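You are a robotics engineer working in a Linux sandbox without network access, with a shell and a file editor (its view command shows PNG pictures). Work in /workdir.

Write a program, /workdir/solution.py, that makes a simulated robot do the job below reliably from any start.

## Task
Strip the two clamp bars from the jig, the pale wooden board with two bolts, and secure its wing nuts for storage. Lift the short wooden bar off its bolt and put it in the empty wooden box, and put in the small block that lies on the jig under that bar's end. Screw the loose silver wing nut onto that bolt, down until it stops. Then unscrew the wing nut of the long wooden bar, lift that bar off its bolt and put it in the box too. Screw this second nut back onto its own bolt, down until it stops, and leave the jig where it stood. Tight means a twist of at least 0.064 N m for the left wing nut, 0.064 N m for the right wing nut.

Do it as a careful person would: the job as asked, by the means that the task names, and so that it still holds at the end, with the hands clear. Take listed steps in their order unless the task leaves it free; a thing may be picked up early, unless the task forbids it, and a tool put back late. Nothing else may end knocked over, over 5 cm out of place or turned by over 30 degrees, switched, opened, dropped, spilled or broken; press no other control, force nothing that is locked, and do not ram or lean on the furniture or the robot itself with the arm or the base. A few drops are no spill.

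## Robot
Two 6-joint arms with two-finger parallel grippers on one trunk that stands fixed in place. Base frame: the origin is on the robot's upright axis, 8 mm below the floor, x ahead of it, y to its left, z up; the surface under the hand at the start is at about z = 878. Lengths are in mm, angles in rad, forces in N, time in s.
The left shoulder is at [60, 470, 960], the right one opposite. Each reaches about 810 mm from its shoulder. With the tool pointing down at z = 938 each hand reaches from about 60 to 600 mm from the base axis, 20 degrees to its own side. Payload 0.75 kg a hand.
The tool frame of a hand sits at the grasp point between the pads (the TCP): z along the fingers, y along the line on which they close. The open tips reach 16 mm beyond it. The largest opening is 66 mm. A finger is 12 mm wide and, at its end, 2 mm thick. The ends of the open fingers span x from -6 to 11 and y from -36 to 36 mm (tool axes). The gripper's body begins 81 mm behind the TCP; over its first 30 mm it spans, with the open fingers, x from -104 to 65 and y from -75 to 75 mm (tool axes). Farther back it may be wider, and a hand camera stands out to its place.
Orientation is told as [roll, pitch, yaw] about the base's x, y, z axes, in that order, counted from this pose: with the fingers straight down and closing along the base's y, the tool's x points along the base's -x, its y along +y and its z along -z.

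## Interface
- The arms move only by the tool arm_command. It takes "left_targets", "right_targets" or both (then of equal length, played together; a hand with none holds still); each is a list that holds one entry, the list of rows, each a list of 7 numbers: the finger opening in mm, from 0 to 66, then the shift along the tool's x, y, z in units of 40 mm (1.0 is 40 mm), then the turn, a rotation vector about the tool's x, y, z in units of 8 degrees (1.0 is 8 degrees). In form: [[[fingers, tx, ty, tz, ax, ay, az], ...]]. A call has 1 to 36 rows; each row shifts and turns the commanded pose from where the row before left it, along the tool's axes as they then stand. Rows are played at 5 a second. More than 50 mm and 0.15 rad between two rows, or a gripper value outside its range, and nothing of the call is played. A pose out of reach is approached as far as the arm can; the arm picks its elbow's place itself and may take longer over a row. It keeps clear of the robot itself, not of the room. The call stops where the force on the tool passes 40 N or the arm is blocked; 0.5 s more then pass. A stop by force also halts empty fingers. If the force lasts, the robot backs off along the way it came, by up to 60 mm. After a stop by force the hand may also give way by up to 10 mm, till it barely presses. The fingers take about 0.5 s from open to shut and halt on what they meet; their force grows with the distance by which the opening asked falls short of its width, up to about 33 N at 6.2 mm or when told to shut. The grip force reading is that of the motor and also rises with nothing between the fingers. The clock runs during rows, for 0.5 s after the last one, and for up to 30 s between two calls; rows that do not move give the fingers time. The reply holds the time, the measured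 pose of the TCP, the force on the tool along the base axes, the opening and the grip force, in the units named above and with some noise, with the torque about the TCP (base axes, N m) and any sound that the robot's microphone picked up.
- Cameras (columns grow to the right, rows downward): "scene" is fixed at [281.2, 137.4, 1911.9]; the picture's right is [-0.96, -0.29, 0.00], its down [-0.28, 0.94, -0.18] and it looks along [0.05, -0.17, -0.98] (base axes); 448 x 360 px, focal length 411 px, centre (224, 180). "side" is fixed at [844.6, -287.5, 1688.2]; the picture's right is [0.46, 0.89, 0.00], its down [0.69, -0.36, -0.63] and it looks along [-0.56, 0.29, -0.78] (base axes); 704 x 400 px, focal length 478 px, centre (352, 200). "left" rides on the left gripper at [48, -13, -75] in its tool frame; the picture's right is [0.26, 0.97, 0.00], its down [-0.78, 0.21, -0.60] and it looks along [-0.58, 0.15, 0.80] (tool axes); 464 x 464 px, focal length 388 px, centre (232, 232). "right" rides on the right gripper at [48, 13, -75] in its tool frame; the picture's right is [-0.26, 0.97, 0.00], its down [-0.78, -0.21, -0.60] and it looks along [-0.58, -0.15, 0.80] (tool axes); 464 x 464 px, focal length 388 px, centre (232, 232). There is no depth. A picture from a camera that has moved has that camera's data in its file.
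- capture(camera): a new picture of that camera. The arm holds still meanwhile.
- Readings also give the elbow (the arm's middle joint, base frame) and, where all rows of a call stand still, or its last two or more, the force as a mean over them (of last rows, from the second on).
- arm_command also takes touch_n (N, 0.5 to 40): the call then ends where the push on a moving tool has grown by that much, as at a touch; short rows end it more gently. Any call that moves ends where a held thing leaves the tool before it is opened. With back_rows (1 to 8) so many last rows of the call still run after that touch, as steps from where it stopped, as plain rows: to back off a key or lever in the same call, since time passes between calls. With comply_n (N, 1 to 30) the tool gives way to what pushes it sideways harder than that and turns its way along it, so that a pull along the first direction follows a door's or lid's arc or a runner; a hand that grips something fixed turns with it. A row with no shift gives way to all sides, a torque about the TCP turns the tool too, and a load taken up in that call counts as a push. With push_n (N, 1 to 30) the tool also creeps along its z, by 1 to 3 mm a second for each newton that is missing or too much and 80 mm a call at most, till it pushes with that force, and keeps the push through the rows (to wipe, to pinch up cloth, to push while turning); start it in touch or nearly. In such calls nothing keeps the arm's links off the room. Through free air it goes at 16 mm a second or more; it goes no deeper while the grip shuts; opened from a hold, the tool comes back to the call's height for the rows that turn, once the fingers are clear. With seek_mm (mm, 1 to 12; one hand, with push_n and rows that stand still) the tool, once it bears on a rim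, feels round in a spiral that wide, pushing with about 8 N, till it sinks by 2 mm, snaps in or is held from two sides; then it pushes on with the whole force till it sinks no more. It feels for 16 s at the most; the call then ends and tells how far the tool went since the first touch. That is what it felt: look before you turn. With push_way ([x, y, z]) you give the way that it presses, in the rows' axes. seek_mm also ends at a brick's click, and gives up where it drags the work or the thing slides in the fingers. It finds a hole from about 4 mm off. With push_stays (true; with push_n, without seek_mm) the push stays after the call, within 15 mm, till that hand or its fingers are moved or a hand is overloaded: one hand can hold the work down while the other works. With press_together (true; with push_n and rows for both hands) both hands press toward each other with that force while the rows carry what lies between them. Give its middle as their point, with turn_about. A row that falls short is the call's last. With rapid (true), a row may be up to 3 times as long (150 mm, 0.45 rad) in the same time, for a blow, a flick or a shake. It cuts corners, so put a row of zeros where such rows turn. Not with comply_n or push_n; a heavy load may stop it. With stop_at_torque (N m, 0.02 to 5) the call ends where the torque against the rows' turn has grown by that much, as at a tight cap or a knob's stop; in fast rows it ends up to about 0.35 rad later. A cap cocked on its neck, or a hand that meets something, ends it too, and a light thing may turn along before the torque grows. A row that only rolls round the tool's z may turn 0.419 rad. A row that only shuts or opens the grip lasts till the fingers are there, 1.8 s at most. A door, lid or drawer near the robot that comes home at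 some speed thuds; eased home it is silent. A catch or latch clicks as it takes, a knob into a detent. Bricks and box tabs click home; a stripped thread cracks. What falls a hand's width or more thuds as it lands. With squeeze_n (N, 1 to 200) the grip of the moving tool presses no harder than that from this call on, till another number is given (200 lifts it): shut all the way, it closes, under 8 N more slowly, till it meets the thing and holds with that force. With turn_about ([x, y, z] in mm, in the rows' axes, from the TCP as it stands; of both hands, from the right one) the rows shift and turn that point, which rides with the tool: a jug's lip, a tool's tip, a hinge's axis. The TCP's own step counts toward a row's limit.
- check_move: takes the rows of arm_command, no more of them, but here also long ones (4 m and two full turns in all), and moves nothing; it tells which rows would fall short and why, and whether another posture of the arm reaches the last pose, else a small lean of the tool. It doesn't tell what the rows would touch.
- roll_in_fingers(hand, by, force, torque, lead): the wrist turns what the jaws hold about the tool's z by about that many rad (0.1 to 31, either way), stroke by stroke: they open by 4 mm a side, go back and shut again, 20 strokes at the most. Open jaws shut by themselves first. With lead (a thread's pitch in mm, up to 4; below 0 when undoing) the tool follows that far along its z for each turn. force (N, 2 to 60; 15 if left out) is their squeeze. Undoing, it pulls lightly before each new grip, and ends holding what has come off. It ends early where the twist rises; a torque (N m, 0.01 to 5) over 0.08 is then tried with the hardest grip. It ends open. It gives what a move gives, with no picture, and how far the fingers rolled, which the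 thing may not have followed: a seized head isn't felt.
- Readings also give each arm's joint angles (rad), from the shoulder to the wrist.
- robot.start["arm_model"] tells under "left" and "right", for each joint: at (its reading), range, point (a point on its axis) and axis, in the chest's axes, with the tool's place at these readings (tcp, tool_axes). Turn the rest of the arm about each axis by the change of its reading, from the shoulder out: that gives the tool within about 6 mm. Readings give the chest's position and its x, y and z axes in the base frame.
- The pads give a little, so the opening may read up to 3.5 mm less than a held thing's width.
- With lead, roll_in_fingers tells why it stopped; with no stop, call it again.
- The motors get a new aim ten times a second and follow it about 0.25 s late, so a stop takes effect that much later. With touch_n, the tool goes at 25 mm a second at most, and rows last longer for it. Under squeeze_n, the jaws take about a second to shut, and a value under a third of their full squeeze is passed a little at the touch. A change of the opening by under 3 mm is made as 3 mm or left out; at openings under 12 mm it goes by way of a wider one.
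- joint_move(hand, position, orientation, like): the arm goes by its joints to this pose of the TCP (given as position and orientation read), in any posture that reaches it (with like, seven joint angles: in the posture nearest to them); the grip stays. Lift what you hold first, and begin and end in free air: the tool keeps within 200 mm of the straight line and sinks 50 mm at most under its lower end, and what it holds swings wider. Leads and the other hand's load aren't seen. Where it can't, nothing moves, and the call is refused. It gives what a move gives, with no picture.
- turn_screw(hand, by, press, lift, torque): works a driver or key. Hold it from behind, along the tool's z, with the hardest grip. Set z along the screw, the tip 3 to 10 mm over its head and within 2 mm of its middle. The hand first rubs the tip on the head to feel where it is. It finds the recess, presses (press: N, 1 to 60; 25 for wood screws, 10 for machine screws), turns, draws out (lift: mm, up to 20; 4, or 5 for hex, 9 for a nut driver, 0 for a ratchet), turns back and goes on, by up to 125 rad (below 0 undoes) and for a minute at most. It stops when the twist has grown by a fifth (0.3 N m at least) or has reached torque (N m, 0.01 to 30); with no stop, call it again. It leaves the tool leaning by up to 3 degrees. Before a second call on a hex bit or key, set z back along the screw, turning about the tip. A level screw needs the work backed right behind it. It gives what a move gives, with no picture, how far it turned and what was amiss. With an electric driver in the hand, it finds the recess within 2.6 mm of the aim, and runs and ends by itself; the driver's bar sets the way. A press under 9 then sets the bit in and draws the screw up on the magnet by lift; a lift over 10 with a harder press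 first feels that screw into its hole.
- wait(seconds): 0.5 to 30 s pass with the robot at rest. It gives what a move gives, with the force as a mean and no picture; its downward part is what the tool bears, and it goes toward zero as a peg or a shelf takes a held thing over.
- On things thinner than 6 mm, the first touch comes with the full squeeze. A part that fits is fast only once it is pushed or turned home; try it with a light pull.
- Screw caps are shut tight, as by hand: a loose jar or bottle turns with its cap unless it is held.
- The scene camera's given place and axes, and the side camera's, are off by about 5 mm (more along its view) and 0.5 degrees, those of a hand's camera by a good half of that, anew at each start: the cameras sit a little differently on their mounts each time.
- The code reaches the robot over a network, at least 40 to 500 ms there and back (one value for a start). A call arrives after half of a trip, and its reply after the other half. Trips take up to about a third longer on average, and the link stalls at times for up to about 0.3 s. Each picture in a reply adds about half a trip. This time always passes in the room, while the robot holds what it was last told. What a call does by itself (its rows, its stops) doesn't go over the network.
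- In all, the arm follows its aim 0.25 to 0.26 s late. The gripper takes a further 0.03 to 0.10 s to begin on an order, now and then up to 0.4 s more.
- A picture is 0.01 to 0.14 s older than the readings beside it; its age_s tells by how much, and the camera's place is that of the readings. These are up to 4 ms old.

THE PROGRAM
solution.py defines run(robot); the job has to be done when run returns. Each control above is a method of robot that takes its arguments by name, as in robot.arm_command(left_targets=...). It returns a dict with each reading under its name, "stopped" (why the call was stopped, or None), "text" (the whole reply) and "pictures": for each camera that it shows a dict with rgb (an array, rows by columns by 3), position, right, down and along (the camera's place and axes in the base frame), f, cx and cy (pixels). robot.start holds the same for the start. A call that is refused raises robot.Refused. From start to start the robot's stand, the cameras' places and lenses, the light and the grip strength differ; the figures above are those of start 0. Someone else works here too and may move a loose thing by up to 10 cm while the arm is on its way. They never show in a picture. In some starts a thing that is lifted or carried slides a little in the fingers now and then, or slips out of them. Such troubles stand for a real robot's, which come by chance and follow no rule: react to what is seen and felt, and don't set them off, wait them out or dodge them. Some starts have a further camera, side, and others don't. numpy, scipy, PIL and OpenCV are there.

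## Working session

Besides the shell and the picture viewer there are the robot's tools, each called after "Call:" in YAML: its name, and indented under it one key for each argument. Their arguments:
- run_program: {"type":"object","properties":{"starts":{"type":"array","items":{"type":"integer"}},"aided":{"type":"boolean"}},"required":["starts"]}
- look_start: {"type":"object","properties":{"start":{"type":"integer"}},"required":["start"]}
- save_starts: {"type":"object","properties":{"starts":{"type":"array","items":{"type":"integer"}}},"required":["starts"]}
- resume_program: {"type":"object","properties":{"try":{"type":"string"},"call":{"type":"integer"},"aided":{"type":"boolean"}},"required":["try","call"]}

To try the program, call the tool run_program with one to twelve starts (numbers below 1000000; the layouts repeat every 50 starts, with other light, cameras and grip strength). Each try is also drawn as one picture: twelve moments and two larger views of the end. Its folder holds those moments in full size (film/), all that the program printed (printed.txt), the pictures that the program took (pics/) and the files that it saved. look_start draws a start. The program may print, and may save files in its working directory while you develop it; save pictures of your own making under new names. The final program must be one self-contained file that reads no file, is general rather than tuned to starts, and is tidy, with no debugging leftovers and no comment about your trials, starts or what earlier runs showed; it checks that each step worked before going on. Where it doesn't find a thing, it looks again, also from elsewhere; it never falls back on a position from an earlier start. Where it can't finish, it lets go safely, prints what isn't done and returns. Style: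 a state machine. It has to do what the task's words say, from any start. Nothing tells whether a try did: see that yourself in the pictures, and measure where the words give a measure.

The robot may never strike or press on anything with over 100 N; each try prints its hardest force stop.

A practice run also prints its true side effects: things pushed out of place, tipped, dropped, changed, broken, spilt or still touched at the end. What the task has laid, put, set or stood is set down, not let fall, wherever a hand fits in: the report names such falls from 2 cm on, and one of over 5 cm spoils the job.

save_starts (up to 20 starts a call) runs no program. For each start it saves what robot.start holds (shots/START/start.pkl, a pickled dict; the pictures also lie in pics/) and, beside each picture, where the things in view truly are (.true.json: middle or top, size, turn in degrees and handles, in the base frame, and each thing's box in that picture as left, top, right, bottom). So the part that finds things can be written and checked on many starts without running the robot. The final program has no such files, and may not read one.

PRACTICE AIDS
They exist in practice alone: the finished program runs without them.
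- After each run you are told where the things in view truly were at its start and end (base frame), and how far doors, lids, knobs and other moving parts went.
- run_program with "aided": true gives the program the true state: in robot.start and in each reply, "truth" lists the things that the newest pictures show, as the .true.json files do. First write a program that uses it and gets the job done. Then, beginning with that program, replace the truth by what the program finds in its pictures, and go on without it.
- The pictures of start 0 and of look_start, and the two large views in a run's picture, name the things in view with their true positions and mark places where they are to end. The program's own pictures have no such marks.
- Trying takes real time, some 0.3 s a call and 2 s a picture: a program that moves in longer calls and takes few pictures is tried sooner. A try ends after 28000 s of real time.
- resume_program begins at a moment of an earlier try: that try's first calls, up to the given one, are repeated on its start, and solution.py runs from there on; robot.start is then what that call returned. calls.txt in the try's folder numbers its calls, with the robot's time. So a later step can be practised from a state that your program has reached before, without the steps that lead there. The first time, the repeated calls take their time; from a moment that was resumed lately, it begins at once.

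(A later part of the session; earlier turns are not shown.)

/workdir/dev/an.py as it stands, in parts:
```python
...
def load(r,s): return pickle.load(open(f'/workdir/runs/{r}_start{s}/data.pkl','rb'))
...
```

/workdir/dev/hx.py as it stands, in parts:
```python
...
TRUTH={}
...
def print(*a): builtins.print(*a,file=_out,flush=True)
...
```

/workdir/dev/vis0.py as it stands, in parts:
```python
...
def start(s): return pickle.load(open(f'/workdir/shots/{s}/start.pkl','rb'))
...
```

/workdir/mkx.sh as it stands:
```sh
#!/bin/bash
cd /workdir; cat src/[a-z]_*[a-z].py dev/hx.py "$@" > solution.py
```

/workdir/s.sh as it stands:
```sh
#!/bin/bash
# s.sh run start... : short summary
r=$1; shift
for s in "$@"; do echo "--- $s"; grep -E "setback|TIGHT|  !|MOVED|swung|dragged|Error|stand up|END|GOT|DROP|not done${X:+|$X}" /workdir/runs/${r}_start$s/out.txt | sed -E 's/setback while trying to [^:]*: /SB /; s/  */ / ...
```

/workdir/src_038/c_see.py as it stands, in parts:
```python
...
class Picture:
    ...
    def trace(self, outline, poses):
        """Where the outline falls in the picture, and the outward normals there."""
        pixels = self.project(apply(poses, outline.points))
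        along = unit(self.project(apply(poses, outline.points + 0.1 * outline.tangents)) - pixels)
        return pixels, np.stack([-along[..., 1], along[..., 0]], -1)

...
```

Call:
run_program:
  starts: [428,429,432,434,436,437,438,439,441,442,443,444]
  aided: true

```text
start 428: the program ran to its end; ended at 1682 s after 1187 calls; force stops 0; side effects: none; picture: runs/039_start428/film.png
truly, at the start (base frame, mm): short hold-down bar middle [419.0, 83.0, 908.0], turned -28.0 degrees; kit box top [469.0, -110.0, 879.0], turned -87.0 degrees; heel block middle [435.0, 59.0, 897.0], turned -57.0 degrees; small parts jig middle [428.0, 218.0, 909.0], turned -87.0 degrees; long hold-down bar middle [422.0, 186.0, 896.0], turned -33.0 degrees; right wing nut middle [333.0, -18.0, 882.0], turned -87.0 degrees; left wing nut middle [423.0, 183.0, 925.0], turned -87.0 degrees; kit box middle [469.0, -110.0, 904.0], turned -87.0 degrees; pine offcut middle [616.0, -172.0, 881.0], turned -122.0 degrees; pine offcut middle [625.0, -217.0, 881.0], turned -6.0 degrees
truly, at the end (base frame, mm): short hold-down bar middle [481.0, -152.0, 885.0], turned -102.0 degrees; kit box top [465.0, -110.0, 879.0], turned -87.0 degrees; heel block middle [496.0, -62.0, 886.0], turned -85.0 degrees; small parts jig middle [426.0, 215.0, 909.0], turned -85.0 degrees; long hold-down bar middle [452.0, -85.0, 885.0], turned -101.0 degrees; left wing nut middle [423.0, 180.0, 925.0], turned 66.0 degrees; right wing nut middle [418.0, 81.0, 923.0], turned 151.0 degrees; kit box middle [465.0, -110.0, 904.0], turned -87.0 degrees; pine offcut middle [619.0, -262.0, 881.0], turned -130.0 degrees; pine offcut middle [625.0, -217.0, 881.0], turned -6.0 degrees

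start 429: the program ran to its end; ended at 1757 s after 1119 calls; force stops 0; side effects: none; picture: runs/039_start429/film.png
truly, at the start (base frame, mm): short hold-down bar middle [369.0, 16.0, 895.0], turned -33.0 degrees; kit box top [403.0, -181.0, 866.0], turned -92.0 degrees; heel block middle [383.0, -10.0, 884.0], turned -61.0 degrees; small parts jig middle [389.0, 149.0, 895.0], turned -92.0 degrees; long hold-down bar middle [380.0, 117.0, 883.0], turned -38.0 degrees; left wing nut middle [382.0, 115.0, 911.0], turned -92.0 degrees; right wing nut middle [276.0, -78.0, 869.0], turned -92.0 degrees; kit box middle [403.0, -181.0, 891.0], turned -92.0 degrees; pine offcut middle [545.0, -255.0, 868.0], turned -127.0 degrees; pine offcut middle [550.0, -300.0, 868.0], turned -10.0 degrees; pine offcut middle [540.0, -345.0, 868.0], turned -135.0 degrees
truly, at the end (base frame, mm): short hold-down bar middle [407.0, -226.0, 872.0], turned -106.0 degrees; kit box top [403.0, -181.0, 866.0], turned -92.0 degrees; heel block middle [364.0, -108.0, 873.0], turned 179.0 degrees; small parts jig middle [388.0, 149.0, 895.0], turned -93.0 degrees; long hold-down bar middle [393.0, -159.0, 872.0], turned -112.0 degrees; kit box middle [403.0, -181.0, 891.0], turned -92.0 degrees; left wing nut middle [380.0, 115.0, 911.0], turned 20.0 degrees; pine offcut middle [540.0, -345.0, 868.0], turned -135.0 degrees; pine offcut middle [550.0, -300.0, 868.0], turned -10.0 degrees; pine offcut middle [545.0, -255.0, 868.0], turned -127.0 degrees; sanding block middle [544.0, -525.0, 876.0], turned -84.0 degrees; right wing nut middle [361.0, 18.0, 910.0], turned 156.0 degrees
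truly, parts that move: top table drawer slides from 0 (shut) to 380 (open) mm: 61.9 at the start, 61.9 to 61.9 on the way, 61.9 at the end

start 432: the program ran to its end; ended at 1635 s after 1102 calls; force stops 0; side effects: none; picture: runs/039_start432/film.png
truly, at the start (base frame, mm): short hold-down bar middle [369.0, 1.0, 897.0], turned -35.0 degrees; kit box top [395.0, -198.0, 867.0], turned -94.0 degrees; heel block middle [381.0, -26.0, 886.0], turned -63.0 degrees; small parts jig middle [393.0, 133.0, 897.0], turned -94.0 degrees; long hold-down bar middle [383.0, 102.0, 884.0], turned -40.0 degrees; left wing nut middle [385.0, 99.0, 913.0], turned -94.0 degrees; right wing nut middle [271.0, -90.0, 871.0], turned -94.0 degrees; kit box middle [395.0, -198.0, 892.0], turned -94.0 degrees; pine offcut middle [534.0, -277.0, 870.0], turned -129.0 degrees; pine offcut middle [537.0, -325.0, 872.0], turned -12.0 degrees; pine offcut middle [526.0, -366.0, 870.0], turned -137.0 degrees
truly, at the end (base frame, mm): short hold-down bar middle [394.0, -236.0, 874.0], turned 71.0 degrees; kit box top [390.0, -198.0, 867.0], turned -94.0 degrees; heel block middle [351.0, -120.0, 875.0], turned 176.0 degrees; small parts jig middle [387.0, 134.0, 897.0], turned -94.0 degrees; long hold-down bar middle [372.0, -175.0, 874.0], turned -105.0 degrees; kit box middle [390.0, -198.0, 892.0], turned -94.0 degrees; left wing nut middle [378.0, 100.0, 913.0], turned 58.0 degrees; pine offcut middle [526.0, -366.0, 870.0], turned -137.0 degrees; pine offcut middle [537.0, -325.0, 872.0], turned -12.0 degrees; pine offcut middle [534.0, -277.0, 870.0], turned -129.0 degrees; sanding block middle [523.0, -546.0, 877.0], turned -86.0 degrees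; right wing nut middle [357.0, 3.0, 912.0], turned -18.0 degrees

start 434: the program ran to its end; ended at 1748 s after 1161 calls; force stops 0; side effects: none; picture: runs/039_start434/film.png
truly, at the start (base frame, mm): short hold-down bar middle [377.0, 41.0, 910.0], turned -28.0 degrees; kit box top [428.0, -152.0, 881.0], turned -86.0 degrees; heel block middle [392.0, 17.0, 900.0], turned -56.0 degrees; small parts jig middle [384.0, 176.0, 911.0], turned -86.0 degrees; long hold-down bar middle [378.0, 143.0, 898.0], turned -33.0 degrees; left wing nut middle [380.0, 141.0, 927.0], turned -86.0 degrees; right wing nut middle [292.0, -60.0, 884.0], turned -86.0 degrees; kit box middle [428.0, -152.0, 906.0], turned -86.0 degrees; pine offcut middle [576.0, -213.0, 884.0], turned -121.0 degrees; pine offcut middle [585.0, -261.0, 886.0], turned -5.0 degrees; pine offcut middle [579.0, -303.0, 884.0], turned -130.0 degrees
truly, at the end (base frame, mm): short hold-down bar middle [438.0, -198.0, 887.0], turned -104.0 degrees; kit box top [421.0, -155.0, 881.0], turned -86.0 degrees; heel block middle [378.0, -85.0, 889.0], turned 4.0 degrees; small parts jig middle [383.0, 181.0, 911.0], turned -86.0 degrees; long hold-down bar middle [415.0, -126.0, 887.0], turned -109.0 degrees; left wing nut middle [380.0, 146.0, 927.0], turned 45.0 degrees; kit box middle [421.0, -155.0, 906.0], turned -86.0 degrees; pine offcut middle [579.0, -303.0, 884.0], turned -130.0 degrees; right wing nut middle [374.0, 47.0, 926.0], turned 141.0 degrees; pine offcut middle [585.0, -261.0, 886.0], turned -5.0 degrees; pine offcut middle [576.0, -213.0, 884.0], turned -121.0 degrees; sanding block middle [599.0, -482.0, 891.0], turned -78.0 degrees

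start 436: the program ran to its end; ended at 2021 s after 1254 calls; force stops 0; side effects: none; picture: runs/039_start436/film.png
truly, at the start (base frame, mm): short hold-down bar middle [415.0, 19.0, 894.0], turned -36.0 degrees; kit box top [439.0, -180.0, 865.0], turned -94.0 degrees; heel block middle [427.0, -8.0, 883.0], turned -64.0 degrees; small parts jig middle [441.0, 151.0, 895.0], turned -94.0 degrees; long hold-down bar middle [431.0, 120.0, 882.0], turned -41.0 degrees; right wing nut middle [317.0, -70.0, 868.0], turned -94.0 degrees; left wing nut middle [432.0, 117.0, 911.0], turned -94.0 degrees; kit box middle [439.0, -180.0, 890.0], turned -94.0 degrees; pine offcut middle [577.0, -260.0, 867.0], turned -129.0 degrees; pine offcut middle [579.0, -309.0, 870.0], turned -13.0 degrees
truly, at the end (base frame, mm): short hold-down bar middle [439.0, -224.0, 871.0], turned -109.0 degrees; kit box top [439.0, -184.0, 865.0], turned -95.0 degrees; heel block middle [401.0, -124.0, 872.0], turned -94.0 degrees; small parts jig middle [433.0, 152.0, 895.0], turned -92.0 degrees; long hold-down bar middle [426.0, -159.0, 871.0], turned -117.0 degrees; kit box middle [439.0, -184.0, 890.0], turned -95.0 degrees; left wing nut middle [426.0, 118.0, 911.0], turned 42.0 degrees; pine offcut middle [579.0, -309.0, 870.0], turned -13.0 degrees; pine offcut middle [577.0, -260.0, 867.0], turned -129.0 degrees; sanding block middle [563.0, -530.0, 875.0], turned -86.0 degrees; right wing nut middle [408.0, 20.0, 910.0], turned 148.0 degrees
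truly, parts that move: mitre gauge head turns from 0 (shut) to 60 (open) degrees: -0 at the start, -0 to -0 on the way, -0 at the end; mitre lock knob turns from 0 (shut) to 120 (open) degrees: -0 at the start, -0 to -0 on the way, -0 at the end

start 437: the program ran to its end; ended at 2031 s after 1254 calls; force stops 0; side effects: none; picture: runs/039_start437/film.png
truly, at the start (base frame, mm): short hold-down bar middle [363.0, -8.0, 911.0], turned -33.0 degrees; kit box top [397.0, -205.0, 882.0], turned -91.0 degrees; heel block middle [376.0, -34.0, 901.0], turned -61.0 degrees; small parts jig middle [382.0, 126.0, 912.0], turned -91.0 degrees; long hold-down bar middle [373.0, 94.0, 899.0], turned -38.0 degrees; left wing nut middle [375.0, 91.0, 928.0], turned -91.0 degrees; right wing nut middle [269.0, -102.0, 885.0], turned -91.0 degrees; kit box middle [397.0, -205.0, 907.0], turned -91.0 degrees; pine offcut middle [539.0, -278.0, 885.0], turned -126.0 degrees; pine offcut middle [540.0, -323.0, 890.0], turned -100.0 degrees
truly, at the end (base frame, mm): short hold-down bar middle [400.0, -250.0, 888.0], turned -107.0 degrees; kit box top [397.0, -205.0, 882.0], turned -91.0 degrees; heel block middle [357.0, -137.0, 890.0], turned 178.0 degrees; small parts jig middle [380.0, 127.0, 912.0], turned -92.0 degrees; long hold-down bar middle [390.0, -190.0, 894.0], turned 72.0 degrees; kit box middle [397.0, -205.0, 907.0], turned -91.0 degrees; pine offcut middle [538.0, -365.0, 892.0], turned 135.0 degrees; left wing nut middle [373.0, 92.0, 928.0], turned 35.0 degrees; pine offcut middle [540.0, -323.0, 890.0], turned -100.0 degrees; pine offcut middle [539.0, -278.0, 885.0], turned -126.0 degrees; sanding block middle [539.0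, -548.0, 892.0], turned -83.0 degrees; right wing nut middle [357.0, -5.0, 927.0], turned -104.0 degrees

start 438: the program ran to its end; ended at 2282 s after 1312 calls; force stops 1, the hardest at 40 N; side effects: none; picture: runs/039_start438/film.png
truly, at the start (base frame, mm): short hold-down bar middle [377.0, -42.0, 913.0], turned -34.0 degrees; kit box top [406.0, -240.0, 884.0], turned -93.0 degrees; heel block middle [390.0, -69.0, 902.0], turned -63.0 degrees; small parts jig middle [399.0, 91.0, 913.0], turned -93.0 degrees; long hold-down bar middle [390.0, 59.0, 901.0], turned -39.0 degrees; left wing nut middle [392.0, 56.0, 929.0], turned -93.0 degrees; right wing nut middle [281.0, -134.0, 887.0], turned -93.0 degrees; kit box middle [406.0, -240.0, 909.0], turned -93.0 degrees; pine offcut middle [544.0, -315.0, 889.0], turned -128.0 degrees; pine offcut middle [551.0, -362.0, 886.0], turned -12.0 degrees
truly, at the end (base frame, mm): short hold-down bar middle [423.0, -275.0, 890.0], turned 74.0 degrees; kit box top [406.0, -240.0, 884.0], turned -93.0 degrees; heel block middle [378.0, -167.0, 891.0], turned 176.0 degrees; small parts jig middle [394.0, 91.0, 913.0], turned -91.0 degrees; long hold-down bar middle [398.0, -212.0, 890.0], turned -115.0 degrees; kit box middle [406.0, -240.0, 909.0], turned -93.0 degrees; pine offcut middle [540.0, -407.0, 886.0], turned -136.0 degrees; pine offcut middle [551.0, -362.0, 886.0], turned -12.0 degrees; pine offcut middle [544.0, -315.0, 889.0], turned -128.0 degrees; left wing nut middle [388.0, 56.0, 929.0], turned 48.0 degrees; right wing nut middle [373.0, -42.0, 928.0], turned -89.0 degrees; sanding block middle [540.0, -587.0, 894.0], turned -85.0 degrees

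start 439: the program ran to its end; ended at 2133 s after 1112 calls; force stops 0; side effects: none; picture: runs/039_start439/film.png
truly, at the start (base frame, mm): short hold-down bar middle [350.0, -7.0, 902.0], turned -33.0 degrees; kit box top [384.0, -204.0, 873.0], turned -91.0 degrees; heel block middle [364.0, -33.0, 891.0], turned -61.0 degrees; small parts jig middle [369.0, 126.0, 903.0], turned -91.0 degrees; long hold-down bar middle [361.0, 95.0, 890.0], turned -38.0 degrees; left wing nut middle [363.0, 92.0, 919.0], turned -91.0 degrees; right wing nut middle [257.0, -101.0, 876.0], turned -91.0 degrees; kit box middle [384.0, -204.0, 898.0], turned -91.0 degrees; pine offcut middle [529.0, -275.0, 879.0], turned 144.0 degrees; pine offcut middle [527.0, -322.0, 881.0], turned -100.0 degrees; pine offcut middle [521.0, -368.0, 875.0], turned -135.0 degrees
truly, at the end (base frame, mm): short hold-down bar middle [390.0, -244.0, 879.0], turned -106.0 degrees; kit box top [384.0, -204.0, 873.0], turned -91.0 degrees; heel block middle [347.0, -129.0, 880.0], turned 179.0 degrees; small parts jig middle [365.0, 127.0, 903.0], turned -93.0 degrees; long hold-down bar middle [369.0, -173.0, 879.0], turned -115.0 degrees; kit box middle [384.0, -204.0, 898.0], turned -91.0 degrees; pine offcut middle [521.0, -368.0, 875.0], turned -135.0 degrees; pine offcut middle [527.0, -322.0, 881.0], turned -100.0 degrees; left wing nut middle [357.0, 92.0, 918.0], turned 22.0 degrees; pine offcut middle [529.0, -275.0, 879.0], turned 144.0 degrees; sanding block middle [525.0, -548.0, 883.0], turned -83.0 degrees; right wing nut middle [337.0, -5.0, 917.0], turned -106.0 degrees

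start 441: the program ran to its end; ended at 2286 s after 1379 calls; force stops 0; side effects: none; picture: runs/039_start441/film.png
truly, at the start (base frame, mm): short hold-down bar middle [369.0, 12.0, 910.0], turned -32.0 degrees; kit box top [405.0, -185.0, 881.0], turned -91.0 degrees; heel block middle [383.0, -14.0, 900.0], turned -61.0 degrees; small parts jig middle [387.0, 146.0, 911.0], turned -91.0 degrees; long hold-down bar middle [379.0, 114.0, 898.0], turned -37.0 degrees; left wing nut middle [381.0, 111.0, 927.0], turned -91.0 degrees; right wing nut middle [277.0, -83.0, 884.0], turned -91.0 degrees; kit box middle [405.0, -185.0, 906.0], turned -91.0 degrees; pine offcut middle [548.0, -257.0, 884.0], turned -126.0 degrees; pine offcut middle [553.0, -305.0, 886.0], turned -10.0 degrees; pine offcut middle [544.0, -347.0, 884.0], turned -134.0 degrees
truly, at the end (base frame, mm): short hold-down bar middle [413.0, -235.0, 895.0], turned 75.0 degrees; kit box top [406.0, -191.0, 881.0], turned -90.0 degrees; heel block middle [439.0, -264.0, 889.0], turned -179.0 degrees; small parts jig middle [391.0, 145.0, 911.0], turned -91.0 degrees; long hold-down bar middle [386.0, -175.0, 887.0], turned 74.0 degrees; kit box middle [406.0, -191.0, 906.0], turned -90.0 degrees; left wing nut middle [385.0, 110.0, 927.0], turned 63.0 degrees; pine offcut middle [544.0, -347.0, 884.0], turned -134.0 degrees; pine offcut middle [553.0, -305.0, 886.0], turned -10.0 degrees; pine offcut middle [548.0, -257.0, 884.0], turned -126.0 degrees; sanding block middle [550.0, -527.0, 891.0], turned -83.0 degrees; right wing nut middle [370.0, 12.0, 926.0], turned 170.0 degrees

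start 442: the program ran to its end; ended at 1900 s after 1116 calls; force stops 0; side effects: none; picture: runs/039_start442/film.png
truly, at the start (base frame, mm): short hold-down bar middle [390.0, 76.0, 904.0], turned -26.0 degrees; kit box top [447.0, -116.0, 875.0], turned -85.0 degrees; heel block middle [406.0, 52.0, 893.0], turned -54.0 degrees; small parts jig middle [393.0, 211.0, 905.0], turned -85.0 degrees; long hold-down bar middle [388.0, 178.0, 892.0], turned -31.0 degrees; left wing nut middle [390.0, 175.0, 921.0], turned -85.0 degrees; right wing nut middle [308.0, -29.0, 878.0], turned -85.0 degrees; kit box middle [447.0, -116.0, 900.0], turned -85.0 degrees; sanding block middle [629.0, -440.0, 885.0], turned -77.0 degrees
truly, at the end (base frame, mm): short hold-down bar middle [460.0, -160.0, 881.0], turned -99.0 degrees; kit box top [447.0, -116.0, 875.0], turned -84.0 degrees; heel block middle [406.0, -63.0, 882.0], turned -85.0 degrees; small parts jig middle [390.0, 211.0, 905.0], turned -84.0 degrees; long hold-down bar middle [434.0, -89.0, 881.0], turned -108.0 degrees; left wing nut middle [388.0, 176.0, 921.0], turned 53.0 degrees; right wing nut middle [384.0, 77.0, 919.0], turned 151.0 degrees; kit box middle [447.0, -116.0, 900.0], turned -84.0 degrees; pine offcut middle [603.0, -262.0, 877.0], turned -128.0 degrees; pine offcut middle [607.0, -219.0, 880.0], turned -3.0 degrees; pine offcut middle [597.0, -172.0, 877.0], turned -120.0 degrees

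start 443: the program ran to its end; ended at 2156 s after 1113 calls; force stops 0; side effects: none; picture: runs/039_start443/film.png
truly, at the start (base frame, mm): short hold-down bar middle [376.0, 51.0, 912.0], turned -29.0 degrees; kit box top [423.0, -143.0, 883.0], turned -87.0 degrees; heel block middle [391.0, 26.0, 901.0], turned -57.0 degrees; small parts jig middle [385.0, 185.0, 912.0], turned -87.0 degrees; long hold-down bar middle [379.0, 153.0, 899.0], turned -34.0 degrees; left wing nut middle [381.0, 151.0, 928.0], turned -87.0 degrees; right wing nut middle [289.0, -49.0, 886.0], turned -87.0 degrees; kit box middle [423.0, -143.0, 908.0], turned -87.0 degrees; pine offcut middle [570.0, -207.0, 885.0], turned -122.0 degrees; pine offcut middle [575.0, -251.0, 891.0], turned -96.0 degrees; pine offcut middle [569.0, -294.0, 887.0], turned -131.0 degrees
truly, at the end (base frame, mm): short hold-down bar middle [433.0, -186.0, 889.0], turned -102.0 degrees; kit box top [423.0, -143.0, 883.0], turned -87.0 degrees; heel block middle [390.0, -90.0, 893.0], turned -98.0 degrees; small parts jig middle [383.0, 186.0, 912.0], turned -86.0 degrees; long hold-down bar middle [406.0, -124.0, 889.0], turned -102.0 degrees; left wing nut middle [380.0, 151.0, 928.0], turned 43.0 degrees; kit box middle [423.0, -143.0, 908.0], turned -87.0 degrees; right wing nut middle [374.0, 52.0, 927.0], turned 155.0 degrees; pine offcut middle [569.0, -294.0, 887.0], turned -131.0 degrees; pine offcut middle [575.0, -251.0, 891.0], turned -96.0 degrees; sanding block middle [589.0, -476.0, 893.0], turned -79.0 degrees; pine offcut middle [570.0, -207.0, 885.0], turned -122.0 degrees

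start 444: the program ran to its end; ended at 1841 s after 1190 calls; force stops 0; side effects: none; picture: runs/039_start444/film.png
truly, at the start (base frame, mm): short hold-down bar middle [390.0, 6.0, 901.0], turned -35.0 degrees; kit box top [418.0, -192.0, 872.0], turned -93.0 degrees; heel block middle [403.0, -21.0, 891.0], turned -63.0 degrees; small parts jig middle [414.0, 139.0, 902.0], turned -93.0 degrees; long hold-down bar middle [404.0, 107.0, 889.0], turned -40.0 degrees; left wing nut middle [406.0, 104.0, 918.0], turned -93.0 degrees; right wing nut middle [294.0, -85.0, 875.0], turned -93.0 degrees; kit box middle [418.0, -192.0, 897.0], turned -93.0 degrees; pine offcut middle [560.0, -267.0, 878.0], turned 142.0 degrees; pine offcut middle [561.0, -316.0, 874.0], turned -12.0 degrees
truly, at the end (base frame, mm): short hold-down bar middle [420.0, -235.0, 878.0], turned -109.0 degrees; kit box top [417.0, -192.0, 872.0], turned -94.0 degrees; heel block middle [382.0, -119.0, 879.0], turned 177.0 degrees; small parts jig middle [415.0, 138.0, 902.0], turned -95.0 degrees; long hold-down bar middle [400.0, -170.0, 878.0], turned 64.0 degrees; kit box middle [417.0, -192.0, 897.0], turned -94.0 degrees; left wing nut middle [406.0, 104.0, 918.0], turned 37.0 degrees; pine offcut middle [550.0, -360.0, 874.0], turned -137.0 degrees; pine offcut middle [561.0, -316.0, 874.0], turned -12.0 degrees; pine offcut middle [560.0, -267.0, 878.0], turned 142.0 degrees; sanding block middle [548.0, -540.0, 882.0], turned -85.0 degrees; right wing nut middle [385.0, 7.0, 917.0], turned 151.0 degrees
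```

```bash
cd /workdir && ./s.sh 039 428 429 432 434 436 437 438 439 441 442 443 444
```

```text
--- 428
TIGHT 483/679 T26 r236 t5 h26.7 n58 0 11 12 8 18 17
TIGHT 1180/1664 T26 r151 t5 h26.7 n62 10 5 -1 10 22 18
END 1187/1682 -2,-3,0 y2 t5
--- 429
TIGHT 437/704 T26 r249 t5 h26.6 n57 4 7 12 17 18 17
TIGHT 1097/1720 T26 r113 t5 h26.2 n65 8 12 13 16 16 16
1114/1749 dragged l l [-7. -4.] -1,0,0 y-1 t5
END 1119/1757 -1,0,0 y-1 t5
--- 432
TIGHT 448/666 T26 r78 t5 h26.6 n56 -0 8 11 16 15 19
TIGHT 1084/1598 T26 r152 t5 h26.4 n57 6 0 4 19 19 12
1097/1627 swung 5 -6,1,0 y0 t5
END 1102/1635 -6,1,0 y0 t5
--- 434
TIGHT 507/748 T26 r227 t5 h26.7 n47 9 13 13 9 17 15
523/773 dragged l l [-11. 32.] -6,-1,0 y1 t5
TIGHT 1154/1729 T26 r131 t5 h26.6 n51 9 10 11 21 14 14
END 1161/1748 -1,5,0 y0 t5
--- 436
TIGHT 526/840 T26 r241 t5 h26.9 n58 3 1 12 17 17 16
SB the has turned with the nut
970/1586 swung 14 -43,-3,0 y-11 t5
986/1611 dragged l l [48. 4.] 3,1,0 y-9 t5
TIGHT 1220/1959 T26 r134 t5 h26.3 n52 4 2 6 21 17 18
1234/1991 swung 8 -21,5,0 y-1 t5
1249/2013 dragged l l [21. -4.] -8,1,0 y2 t5
END 1254/2021 -8,1,0 y2 t5
--- 437
SB the right wing nut sits askew in the hand
TIGHT 486/798 T27 r348 t5 h27.1 n58 6 1 10 14 17 15
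SB the long bar slipped out of the hand
SB the left wing nut sits askew in the hand
TIGHT 1231/1988 T26 r127 t5 h26.4 n63 6 4 12 13 15 14
1249/2023 dragged l l [-11. -11.] -2,1,0 y-1 t5
END 1254/2031 -2,1,0 y-1 t5
--- 438
SB the right wing nut sits askew in the hand
TIGHT 428/778 T27 r3 t5 h26.6 n44 7 5 5 22 17 14
2 SB the left wing nut sits askew in the hand
944/1673 dragged l l [-21. 5.] 4,0,0 y-9 t5
! 986 1745.0 [' 4 (left hand): FORCE at 40 N
TIGHT 1265/2194 T26 r139 t5 h26.4 n58 -1 6 14 14 22 18
1278/2230 swung 14 -33,0,0 y-3 t5
1293/2253 dragged l l [36. -0.] 4,4,0 y3 t5
1307/2273 dragged l l [-6. -4.] -5,0,0 y2 t5
END 1312/2282 -5,0,0 y2 t5
--- 439
TIGHT 446/869 T26 r347 t5 h26.9 n46 2 5 16 15 14 14
TIGHT 1081/2070 T25 r116 t5 h26.7 n53 8 8 4 14 13 16
1092/2098 swung 14 -24,3,0 y-7 t5
1107/2123 dragged l l [28. -3.] -4,1,0 y-2 t5
END 1112/2133 -4,1,0 y-2 t5
--- 441
! 32 68.5 [' 1 (left hand): LEFT
SB the short bar slipped out of the hand
SB the right wing nut sits askew in the hand
2 SB the fingers did not close on the right wing nut
SB the right wing nut had to be slid clear first
TIGHT 713/1158 T26 r260 t5 h27.6 n42 4 3 6 15 19 17
731/1188 dragged l l [-6. 37.] -5,-1,0 y3 t5
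! 765 1246.9 [' 7 (left hand): LEFT
TIGHT 1372/2265 T26 r154 t5 h26.9 n49 8 6 9 16 19 12
END 1379/2286 4,-1,0 y0 t5
--- 442
TIGHT 444/758 T25 r236 t5 h27.1 n45 3 9 9 18 16 15
TIGHT 1096/1862 T26 r137 t5 h27.2 n44 6 8 12 21 17 14
1111/1892 dragged l l [-7. 5.] -3,0,0 y1 t5
END 1116/1900 -3,0,0 y1 t5
--- 443
TIGHT 455/888 T27 r241 t5 h26.6 n37 3 5 9 20 15 15
TIGHT 1092/2111 T26 r128 t5 h26.4 n51 5 15 24 12 12 10
1108/2146 dragged l l [-4. -7.] -2,1,0 y1 t5
END 1113/2156 -2,1,0 y1 t5
--- 444
SB the short bar slipped out of the hand
TIGHT 503/766 T26 r246 t5 h26.6 n37 3 6 10 17 17 14
SB the left wing nut sits askew in the hand
TIGHT 1170/1806 T26 r132 t5 h26.5 n50 4 6 18 14 14 14
1185/1834 dragged l l [-5. 8.] 1,-1,0 y-2 t5
END 1190/1841 1,-1,0 y-2 t5
```

```bash
cd /workdir/dev && cat > ht.py <<'E'
import pickle,sys,numpy as np
for s in sys.argv[2:]:
    TR=pickle.load(open(f'/workdir/runs/{sys.argv[1]}_start{s}/trace.pkl','rb'))
    idx=[i for i,e in enumerate(TR) if 'feel' in e['st']]
    ends=[i for k,i in enumerate(idx) if k==len(idx)-1 or idx[k+1]-i>100]
    for side,end in zip(('right','left'),ends):
        out=[]
        for e in TR[end-8:end+4]:
            N,J=e['truth'][side+' wing nut'],e['truth']['small parts jig']
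            out.append(f"{e['st'][-1][:2]}:{-100*e['tw']:.0f}/r{(N['yaw']-J['yaw'])%360:.0f}/j{J['yaw']:.0f}/z{N['centre'][2]-J['centre'][2]:.0f}/q{np.degrees(e['q'][5]):.0f}")
        print(s,side,' '.join(out))
E
python ht.py 039 428 429 439 443
```

```text
428 right fe:5/r350/j-85/z15/q56 fe:10/r336/j-85/z15/q42 fe:3/r321/j-85/z15/q27 fe:0/r307/j-85/z15/q13 fe:11/r293/j-85/z15/q-1 fe:12/r279/j-85/z15/q-15 fe:8/r264/j-85/z14/q-30 fe:18/r250/j-85/z14/q-44 fe:17/r236/j-85/z14/q-58 gr:6/r236/j-85/z14/q-59 le:0/r236/j-85/z14/q120 fo:4/r236/j-85/z14/q120
428 left fe:5/r206/j-85/z16/q17 fe:-1/r192/j-85/z16/q3 fe:10/r178/j-85/z16/q-11 gr:6/r178/j-85/z16/q-12 le:1/r178/j-85/z16/q-12 gr:-1/r178/j-85/z16/q-12 ti:-2/r178/j-85/z16/q-12 fe:22/r165/j-85/z16/q-25 fe:18/r151/j-85/z16/q-40 gr:-3/r151/j-85/z16/q-41 le:-6/r151/j-85/z16/q138 fo:3/r151/j-85/z16/q-55
429 right fe:1/r3/j-90/z16/q68 fe:5/r348/j-90/z16/q54 fe:6/r334/j-90/z16/q40 fe:4/r320/j-90/z15/q25 fe:7/r305/j-90/z15/q11 fe:12/r292/j-90/z15/q-3 fe:17/r278/j-90/z15/q-17 fe:18/r263/j-90/z15/q-32 fe:17/r249/j-90/z15/q-46 gr:5/r249/j-90/z15/q-47 le:-4/r249/j-90/z15/q132 fo:4/r249/j-90/z15/q132
429 left gr:7/r183/j-92/z16/q-6 le:3/r183/j-92/z16/q-6 gr:4/r183/j-92/z16/q-6 ti:4/r183/j-92/z16/q-6 fe:12/r169/j-92/z16/q-20 fe:13/r156/j-92/z16/q-34 fe:16/r142/j-92/z16/q-48 fe:16/r127/j-92/z16/q-62 fe:16/r113/j-92/z16/q-77 gr:3/r113/j-92/z16/q-78 le:-7/r113/j-92/z16/q102 fo:3/r113/j-92/z16/q97
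439 right fe:1/r101/j-88/z15/q-54 fe:4/r86/j-88/z15/q-40 fe:4/r72/j-88/z15/q-26 fe:2/r58/j-88/z15/q-12 fe:5/r44/j-88/z15/q2 fe:16/r30/j-88/z15/q17 fe:15/r15/j-88/z15/q31 fe:14/r1/j-88/z14/q45 fe:14/r347/j-88/z14/q60 gr:6/r347/j-88/z14/q61 le:3/r347/j-88/z14/q-119 fo:-3/r347/j-88/z14/q-45
439 left gr:1/r174/j-100/z16/q-24 le:1/r174/j-100/z16/q155 gr:-1/r174/j-100/z16/q155 ti:-2/r174/j-100/z16/q155 fe:8/r163/j-102/z16/q142 fe:4/r156/j-110/z16/q127 fe:14/r144/j-111/z16/q113 fe:13/r129/j-111/z16/q99 fe:16/r116/j-111/z16/q85 gr:3/r116/j-111/z15/q84 le:5/r116/j-111/z15/q84 fo:-1/r116/j-111/z15/q83
443 right fe:5/r297/j-85/z15/q8 fe:9/r282/j-85/z15/q-6 fe:20/r268/j-85/z15/q-21 fe:15/r254/j-85/z15/q-35 gr:-4/r254/j-85/z15/q-35 le:-1/r254/j-85/z15/q144 gr:2/r254/j-85/z15/q144 ti:2/r254/j-85/z15/q144 fe:15/r241/j-85/z15/q131 gr:-0/r241/j-85/z15/q131 le:6/r241/j-85/z15/q130 fo:5/r241/j-85/z15/q129
443 left fe:15/r179/j-86/z16/q-5 fe:24/r165/j-86/z16/q-19 gr:1/r165/j-86/z16/q-19 le:-1/r165/j-86/z16/q159 gr:-7/r164/j-85/z16/q160 ti:4/r164/j-85/z16/q160 fe:12/r156/j-85/z16/q147 fe:12/r142/j-85/z16/q132 fe:10/r128/j-85/z16/q118 gr:1/r128/j-85/z16/q118 le:-5/r128/j-85/z16/q117 fo:6/r128/j-85/z16/q-50
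```

```bash
cd /workdir && ls runs | cut -d_ -f1 | uniq -c | tr '\n' ' '; echo; ls runs | head -40 | tr '\n' ' '; echo; grep -l -i -E "roll_in_fingers" dev/*.py; grep -l -i -E "crack|strip" runs/*/printed.txt runs/*/out.txt 2>/dev/null | head; grep -l roll_in_fingers runs/*/calls.txt
```

```text
      6 027       8 028       7 029      12 030      12 031      10 032       7 033       7 034       9 035       3 037       2 038      12 039 
027_start0 027_start1 027_start15 027_start23 027_start30 027_start7 028_start0 028_start15 028_start2 028_start20 028_start23 028_start30 028_start35 028_start7 029_start11 029_start15 029_start2 029_start23 029_start3 029_start46 029_start7 030_start101 030_start104 030_start109 030_start11 030_start112 030_start115 030_start123 030_start135 030_start140 030_start148 030_start3 030_start46 031_start11 031_start16 031_start205 031_start210 031_start214 031_start220 031_start223 
dev/x3.py
```

```bash
cd /workdir && wc -c dev/x*.py; cat dev/x3.py | cut -c1-260 | tail -25; grep -l -i -E "twist|moment" dev/x*.py dev/m*.py dev/n*.py dev/t*.py
```

```text
 1346 dev/x0.py
 3837 dev/x1.py
  887 dev/x10.py
 3294 dev/x2.py
 2320 dev/x3.py
 2606 dev/x4.py
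 2861 dev/x5.py
 2526 dev/x6.py
 3082 dev/x7.py
  345 dev/x8.py
 2221 dev/x9.py
25325 total
            st(f'rif lead {by}')
    if s==17:
        for i in range(12):
            G=T0@flat_pose(0,0,0,-np.pi*((i+1)%2)); q=list(a.reply['left_joint angles']); q[6]+=np.pi*(1 if i%2==0 else -1)
            try: a.read(robot.joint_move(hand='left',position=G[:3,3].tolist(),orientation=Rotation.from_matrix(G[:3,:3]@TOOL_DOWN).as_euler('xyz').tolist(),like=q))
            except Exception as e: print('EXC',e)
            st('jm')
            if i>=6: a.grip(20 if i%2 else 50); st('grip')
        for d in ((1,0,0),(2,0,0),(0,0,-2),(0,0,-6),(0,0,0),(100,0,0),(0,0,0)):
            G=pose(d)@T0; a.read(robot.joint_move(hand='left',position=G[:3,3].tolist(),orientation=Rotation.from_matrix(G[:3,:3]@TOOL_DOWN).as_euler('xyz').tolist(),like=list(a.reply['left_joint angles']))); st(f'jm {d}')
    if s==30:
        for rate in (1.25,.8,.45):
            for i in range(4):
                try: a.send(a.roll_rows(-np.pi,40,rate=rate)+[[40]+[0]*6]+a.roll_rows(np.pi,40,rate=rate),rapid=True)
                except Exception as e: print('EXC',e); break
                st(f'rapid {rate}')
        for i in range(4): a.send([[40]+[0]*6]*20); st('zeros')
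        for i in range(4): a.send(([[20]+[0]*6]*2+[[50]+[0]*6]*2)*3); st('grips')
    if s==46:
        for i in range(12):
            a.send(a.roll_rows(-np.pi*(1 if i%2==0 else -1),40)); st('half')
        for i in range(8):
            a.send(a.roll_rows(-np.pi,40)+a.roll_rows(np.pi,40)); st('both')
        for i in range(8):
            a.send(a.roll_rows(-.4,40)); st('row')
dev/x1.py
dev/x2.py
dev/x4.py
dev/x5.py
dev/x7.py
```

```bash
cd /workdir && cat dev/x7.py | cut -c1-240; echo ------; cat dev/x9.py | cut -c1-240; echo -----; cat dev/x10.py | cut -c1-240
```

```text
def main(robot):
    A={k:Arm(robot,k) for k in('left','right')}; a=A['left']; A['right'].park(); b=Bench()
    J=b.find_board(Picture(robot.start['pictures']['scene']),870); b.table=flat_pose(J[0,3],J[1,3],J[2,3]-16.8,heading(J)); b.home=b.jig=J=b.on_table(J)
    for pt,d,f in(((0,0,0),420,0),((-10,-80,0),270,-a.mirror*.3)):
        P=a.view(apply(J,pt),d,heading(J)+f); ok=a.calibrate_mount(P); ok2=a.calibrate_joints(P,JIG_SHAPE,J); keep(P,'cal',(J,'jig')); print('cal',ok,ok2,np.degrees(a.errors[:6]),a.errors[6:])
    n=b.nuts['left']; n.pose=b.bolt('left',27); T=Turner(b,a,n)
    see=b.see_nut_on_bolt
    def see2(P,nut,doubt=1.):
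        h=b.height(nut); ok=see(P,nut,doubt); i=keep(P,'nut',(b.jig,'jig'),(nut.pose,'nut')); N,Q=TRUTH['left wing nut'],TRUTH['small parts jig']
        print(i,int(robot.t),f"h {h:.1f}>{b.height(nut):.1f} T{N['centre'][2]-Q['centre'][2]+10.6:.0f} r{int(N['yaw']-Q['yaw'])%360} t{N['tilt']}",apply(inverse(a.tool),nut.pose[:3,3]),OP,jigd(),sw() if not ok else ' '.join(x[1:10] for x in
    b.see_nut_on_bolt=see2; OP=[]; tn=T.turn
    def turn2(*x):
        OP.append(a.opening); r=tn(*x); OP.append(a.opening); return r
    T.turn=turn2
    a.move(T.station(-45,0),50); T.look(2); print('D',a.stretch(T.station(DEEP,0))); T.screw_up()
    for i in range(9):
        T.centre(SHALLOW,1.5); T.line_up(1.6,np.pi); T.shut(); d=T.turn(max(-np.pi,-SPIN-a.spin),0)[0]; T.turn_back(d); T.look()
    T.centre(SHALLOW,1.5); T.line_up(0,np.pi); T.shut(); H=inverse(a.tool)@n.pose
    a.move(a.leaned(a.tool@pose((0,0,-16)),reach=FULL_REACH),pace=8); print('lifted',a.opening,tr('left wing nut'),jigd())
    def over(h):
        G=a.upright(b.bolt('left',BOLT_HEIGHT+h)[:3,3],-SPIN,b.jig[:3,2]); return a.leaned(G@pose(-H[:3,3]),G[:3,3],FULL_REACH)
    def st(tag): print(tag,apply(inverse(b.bolt('left')),apply(a.tool,H[:3,3])),a.opening,tr('left wing nut'),jigd())
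    a.move(over(14)); a.settle(over(14),1.5,3); P=a.look(); N=a.tool@H
    F=Fit(P,n.solids,N,doubt_about(N,(.5,2,2),(.1,.04,.05)),.05,spacing=3).search((5,3,2,1),600).polish(); H=inverse(a.tool)@F.pose; n.pose=F.pose; n.held=H; print('held',fs(F),H[:3,3],b.see_jig(P,'left',3),sw()); keep(P,'held',(F.pose,'nut
    a.move(over(4),pace=8); a.settle(over(4),2,2); st('near')
    for k in range(3):
        e=apply(inverse(a.tool),b.bolt('left',BOLT_HEIGHT)[:3,3])-H[:3,3]
        if np.hypot(*e[:2])>.5: a.trim(apply(a.tool,e*(1,1,0)),H[2,3])
    st('trim'); a.move(over(-3.5),pace=4); st('down'); a.send(a.roll_rows(SPIN-a.spin,0,1.5,.3)); st('turned'); n.held=None; n.pose=a.tool@H; T.turn_back(np.pi); T.screw_down(); T.look()
    if layout() in(3,30):
        T.line_up(-1,np.pi/2); T.shut(); a.move(a.tool@pose(UP*25))
        for i in range(14):
            a.send(a.roll_rows(.06,0)+[[0]+[0]*6]*3); N,Q=TRUTH['left wing nut'],TRUTH['small parts jig']; print(f"more {a.twist:.2f} r{int(N['yaw']-Q['yaw'])%360}",a.opening,jigd())
        a.send([[0,0,0,-25,0,0,0]]); a.grip(50)
    a.move(a.leaned(a.tool@pose((0,0,-60))))
------
TRIES=3
DATA=[]
def stroke_x(self,way,Z,press,flange,tag):
    a,b,n=self.arm,self.bench,self.nut; ev=''
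    base=apply(inverse(a.tool),n.pose[:3,3]); off=UP*Z
    slant=np.linalg.norm((a.tool-self.station(self.height,a.spin,off))[:3,2])
    if abs(base[2]-Z)>3.5 or np.hypot(*base[:2])>6 or slant>.035:
        ev='L' if abs(base[2]-Z)>3.5 else 'S' if slant>.035 else 'X'
        above=self.station(self.height+9,a.spin,off); a.move(above,50,pace=15.); a.settle(above,2.5,5.,2); a.lower(self.station(self.height,a.spin,off))
    elif np.hypot(*apply(inverse(a.tool),n.middle)[:2])>1.8: a.trim(n.middle,base[2]-8); ev='t'
    tips=a.spin+heading(inverse(a.tool)@n.pose)+np.pi/2*(not flange); c=-way*1.33
    ang=c+wrap(tips-c,np.pi)-a.spin
    if abs(ang)>.06: a.send(a.roll_rows(ang,50))
    d=dict(tag=tag,way=way,ev=ev,p0=apply(inverse(a.tool),n.pose[:3,3]),jig0=b.jig,tool0=a.tool,q0=a.joints,h0=self.height,slant=slant,lean=np.linalg.norm(a.tool[:3,2]+b.jig[:3,2]))
    a.grip(0); d['o0']=a.opening; d['tool1']=a.tool; d['f0']=a.force
    if a.opening<(13 if flange else 23): print('MISS',tag,d['p0'],a.opening); a.grip(50); self.look(); return
    angle=way*np.pi if way*a.spin<=SPIN-np.pi else way*np.pi/2-a.spin
    if press: a.send([a.dip_row(press,0)])
    d['f1']=a.force; d['tool2']=a.tool
    a.send(a.roll_rows(angle,0,max(angle,0)*PITCH/2/np.pi)); d['o1']=a.opening; d['f2']=a.force; d['tool3']=a.tool; d['tilt']=TRUTH['small parts jig']['tilt']
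    a.send([a.dip_row(-press,50)]+a.roll_rows(-way*np.pi,50)); self.turned(angle); self.look()
    d.update(jig1=b.jig,tool4=a.tool,q1=a.joints,p1=apply(inverse(a.tool),n.pose[:3,3]),h1=self.height); DATA.append(d); pickle.dump(DATA,open('data.pkl','wb'))
VAR=dict(shallow=(19,0,0),deep=(11,0,0),shallowP=(19,4,0),deepP=(11,4,0),flange=(9,0,1))
def run_to_x(self,goal):
    while self.height>goal: stroke_x(self,1,17,4,0,'start')
Turner.run_to=run_to_x
def tn(job,side):
    t=Turner(job.porter,side); names=list(VAR); k=layout()%5; names=names[k:]+names[:k]; NL['k']=.5
    for way in(1,-1):
        for v in names:
            for i in range(11): stroke_x(t,way,*VAR[v],v)
            print(way,v,T(),jigd())
    raise SystemError('done')
Job.tighten_nut=tn
-----
def main(robot):
    R=[None]
    def cmd(rows,**k):
        rows=(np.array(rows,float)/np.r_[1,[40]*3,[np.radians(8)]*3]).tolist()
        R[0]=robot.arm_command(left_targets=[rows],**k); return R[0]
    def ax(): return Rotation.from_euler('xyz',R[0]['left_orientation']).as_matrix()@TOOL_DOWN
    def mv(d,o,pace=20,**k):
        n=int(np.linalg.norm(d)/pace)+1; cmd([[o,*(ax().T@np.array(d)/n),0,0,0]]*n,**k); r=R[0]
        print(d,k,r['left_position'],r['left_wrist_force'],jigd(),r['t'])
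    cmd([[50]+[0]*6]); SPY.first=dict(TRUTH)
    mv([0,0,60],50); cmd([[0,0,0,0,0,0,.4]]*6); mv([-65,285,0],0); mv([0,0,-60],0)
    mv([0,0,903-R[0]['left_position'][2]],0,5)
    for n in(6,10,16):
        cmd([[0]+[0]*6]*5,push_n=n)
        for d in([25,0,0],[-25,0,0],[0,20,0],[0,-20,0]): mv(d,0,4,push_n=n)
    for d in([25,0,0],[-25,0,0],[0,20,0],[0,-20,0]): mv(d,0,4)
    mv([0,0,40],0)
```

```bash
cd /workdir/dev && python - <<'E'
import pickle,numpy as np
for s in (429,439):
    TR=pickle.load(open(f'/workdir/runs/039_start{s}/trace.pkl','rb'))
    idx=[i for i,e in enumerate(TR) if 'feel' in e['st']]
    ends=[i for k,i in enumerate(idx) if k==len(idx)-1 or idx[k+1]-i>100]
    for e in ends: print(s,TR[e]['n'],TR[e]['t'],TR[e]['side'],TR[e]['q'][5])
E
sed -n 430,436p ../runs/039_start429/calls.txt | cut -c1-150
cat > x11.py <<'E'
def main(robot):
    side=max(('left','right'),key=lambda s:-abs(robot.start[s+'_opening']-28)); R=[robot.start]
    def cmd(rows,**k):
        rows=(np.array(rows,float)/np.r_[1,[40]*3,[np.radians(8)]*3]).tolist()
        R[0]=robot.arm_command(**{side+'_targets':[rows]},**k)
    robot.capture(camera=side)
    nut=min(('left wing nut','right wing nut'),key=lambda n:np.linalg.norm(np.subtract(TRUTH[n]['centre'],robot.start[side+'_position'])) if n in TRUTH else 1e9)
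    def st():
        N,Q=TRUTH[nut],TRUTH['small parts jig']; return f"{100*R[0][side+'_moment'][2]:.0f}/r{(N['yaw']-Q['yaw'])%360:.0f}/z{N['centre'][2]-Q['centre'][2]:.0f}"
    for k in range(14):
        cmd([[50]+[0]*6]*2); cmd([[50,0,0,0,0,0,-np.pi/8]]*8); cmd([[0]+[0]*6]*2); out=[]
        for i in range(6):
            cmd([[0,0,0,0,0,0,np.pi/12]]*2); out.append(st())
        robot.capture(camera=side); print(k,*out,R[0][side+'_opening'],TRUTH['small parts jig']['yaw'])
    cmd([[50]+[0]*6]*2); robot.wait(seconds=5); robot.capture(camera=side); print(st(),TRUTH[nut])
E
cd ..; ./mkx.sh dev/x11.py
```

```text
429 434 700.5 left -0.8028358993076283
429 1094 1715.8 left -1.3381437831828504
439 443 864.2 right 1.0418947482761378
439 1078 2067.3 left 1.4805741248787576
430 697.0 s arm_command
431 697.8 s arm_command
432 698.7 s arm_command
433 699.6 s arm_command
434 700.5 s arm_command
435 701.8 s arm_command
436 704.2 s arm_command
```

Call:
resume_program:
  try: "039_start429"
  call: 434
  aided: true

```text
start 429: the program ran to its end; ended at 873 s after 144 calls; force stops 0; side effects: jig was pushed out of place; hold down was dragged, not carried; picture: runs/040_start429/film.png
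truly, at the start (base frame, mm): short hold-down bar middle [369.0, 16.0, 895.0], turned -33.0 degrees; kit box top [403.0, -181.0, 866.0], turned -92.0 degrees; heel block middle [383.0, -10.0, 884.0], turned -61.0 degrees; small parts jig middle [389.0, 149.0, 895.0], turned -92.0 degrees; long hold-down bar middle [380.0, 117.0, 883.0], turned -38.0 degrees; left wing nut middle [382.0, 115.0, 911.0], turned -92.0 degrees; right wing nut middle [276.0, -78.0, 869.0], turned -92.0 degrees; kit box middle [403.0, -181.0, 891.0], turned -92.0 degrees; pine offcut middle [545.0, -255.0, 868.0], turned -127.0 degrees; pine offcut middle [550.0, -300.0, 868.0], turned -10.0 degrees; pine offcut middle [540.0, -345.0, 868.0], turned -135.0 degrees
truly, at the end (base frame, mm): short hold-down bar middle [401.0, -242.0, 872.0], turned -109.0 degrees; kit box top [399.0, -197.0, 866.0], turned -94.0 degrees; heel block middle [364.0, -122.0, 873.0], turned 176.0 degrees; small parts jig middle [443.0, 177.0, 895.0], turned -114.0 degrees; long hold-down bar middle [422.0, 150.0, 883.0], turned -62.0 degrees; right wing nut middle [370.0, 64.0, 909.0], turned -91.0 degrees; left wing nut middle [423.0, 148.0, 911.0], turned -115.0 degrees; kit box middle [399.0, -197.0, 891.0], turned -94.0 degrees; pine offcut middle [545.0, -255.0, 868.0], turned -127.0 degrees; table insert middle [708.0, -9.0, 856.0], turned -92.0 degrees; pine offcut middle [540.0, -345.0, 868.0], turned -135.0 degrees; pine offcut middle [550.0, -300.0, 868.0], turned -10.0 degrees; sanding block middle [544.0, -525.0, 876.0], turned -84.0 degrees; shortest gable log middle [808.0, -12.0, 868.0], turned -92.0 degrees
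```

```bash
cd /workdir && cat runs/040_start429/out.txt | cut -c1-200
```

```text
0 4/r236/z17 15/r237/z16 18/r226/z16 13/r198/z16 13/r168/z16 8/r139/z16 17.2 -111.0
  ! 16 720.9 ['stopped in row 2 (left hand): the held thing left the tool; the commanded pose is now the measured one']
1 9/r141/z14 1/r121/z15 25/r94/z14 23/r67/z14 14/r42/z14 20/r21/z14 2.0 -111.0
2 7/r21/z14 3/r21/z14 -7/r21/z14 -4/r21/z14 -3/r21/z14 0/r21/z14 0.0 -109.0
3 1/r23/z14 3/r23/z14 -2/r23/z14 7/r23/z14 5/r23/z14 6/r23/z14 0.0 -111.0
4 -6/r23/z14 -3/r23/z14 -8/r23/z14 -2/r23/z14 3/r23/z14 -1/r23/z14 0.0 -113.0
5 -6/r24/z14 4/r24/z14 -4/r24/z14 1/r24/z14 0/r24/z14 6/r24/z14 0.0 -114.0
6 -4/r23/z14 3/r23/z14 8/r23/z14 10/r23/z14 9/r23/z14 4/r23/z14 0.0 -114.0
7 9/r23/z14 0/r23/z14 1/r23/z14 -3/r23/z14 -3/r23/z14 5/r23/z14 0.0 -114.0
8 1/r23/z14 -1/r23/z14 6/r23/z14 -2/r23/z14 -5/r23/z14 4/r23/z14 0.0 -114.0
9 3/r23/z14 5/r23/z14 3/r23/z14 0/r23/z14 3/r23/z14 6/r23/z14 0.0 -114.0
10 -6/r23/z14 7/r23/z14 -2/r23/z14 3/r23/z14 -5/r23/z14 -2/r23/z14 0.0 -114.0
11 -3/r23/z14 0/r23/z14 -3/r23/z14 1/r23/z14 -5/r23/z14 5/r23/z14 0.0 -114.0
12 -4/r23/z14 2/r23/z14 6/r23/z14 -5/r23/z14 5/r23/z14 -2/r23/z14 0.0 -114.0
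13 3/r23/z14 7/r23/z14 6/r23/z14 5/r23/z14 9/r23/z14 0/r23/z14 0.0 -114.0
-1/r23/z14 {'name': 'right wing nut', 'centre': [370.0, 64.0, 909.0], 'size': [30.0, 17.0, 16.0], 'yaw': -91.0, 'tilt': 5, 'foot_top_z': [900.0, 919.0]}
```

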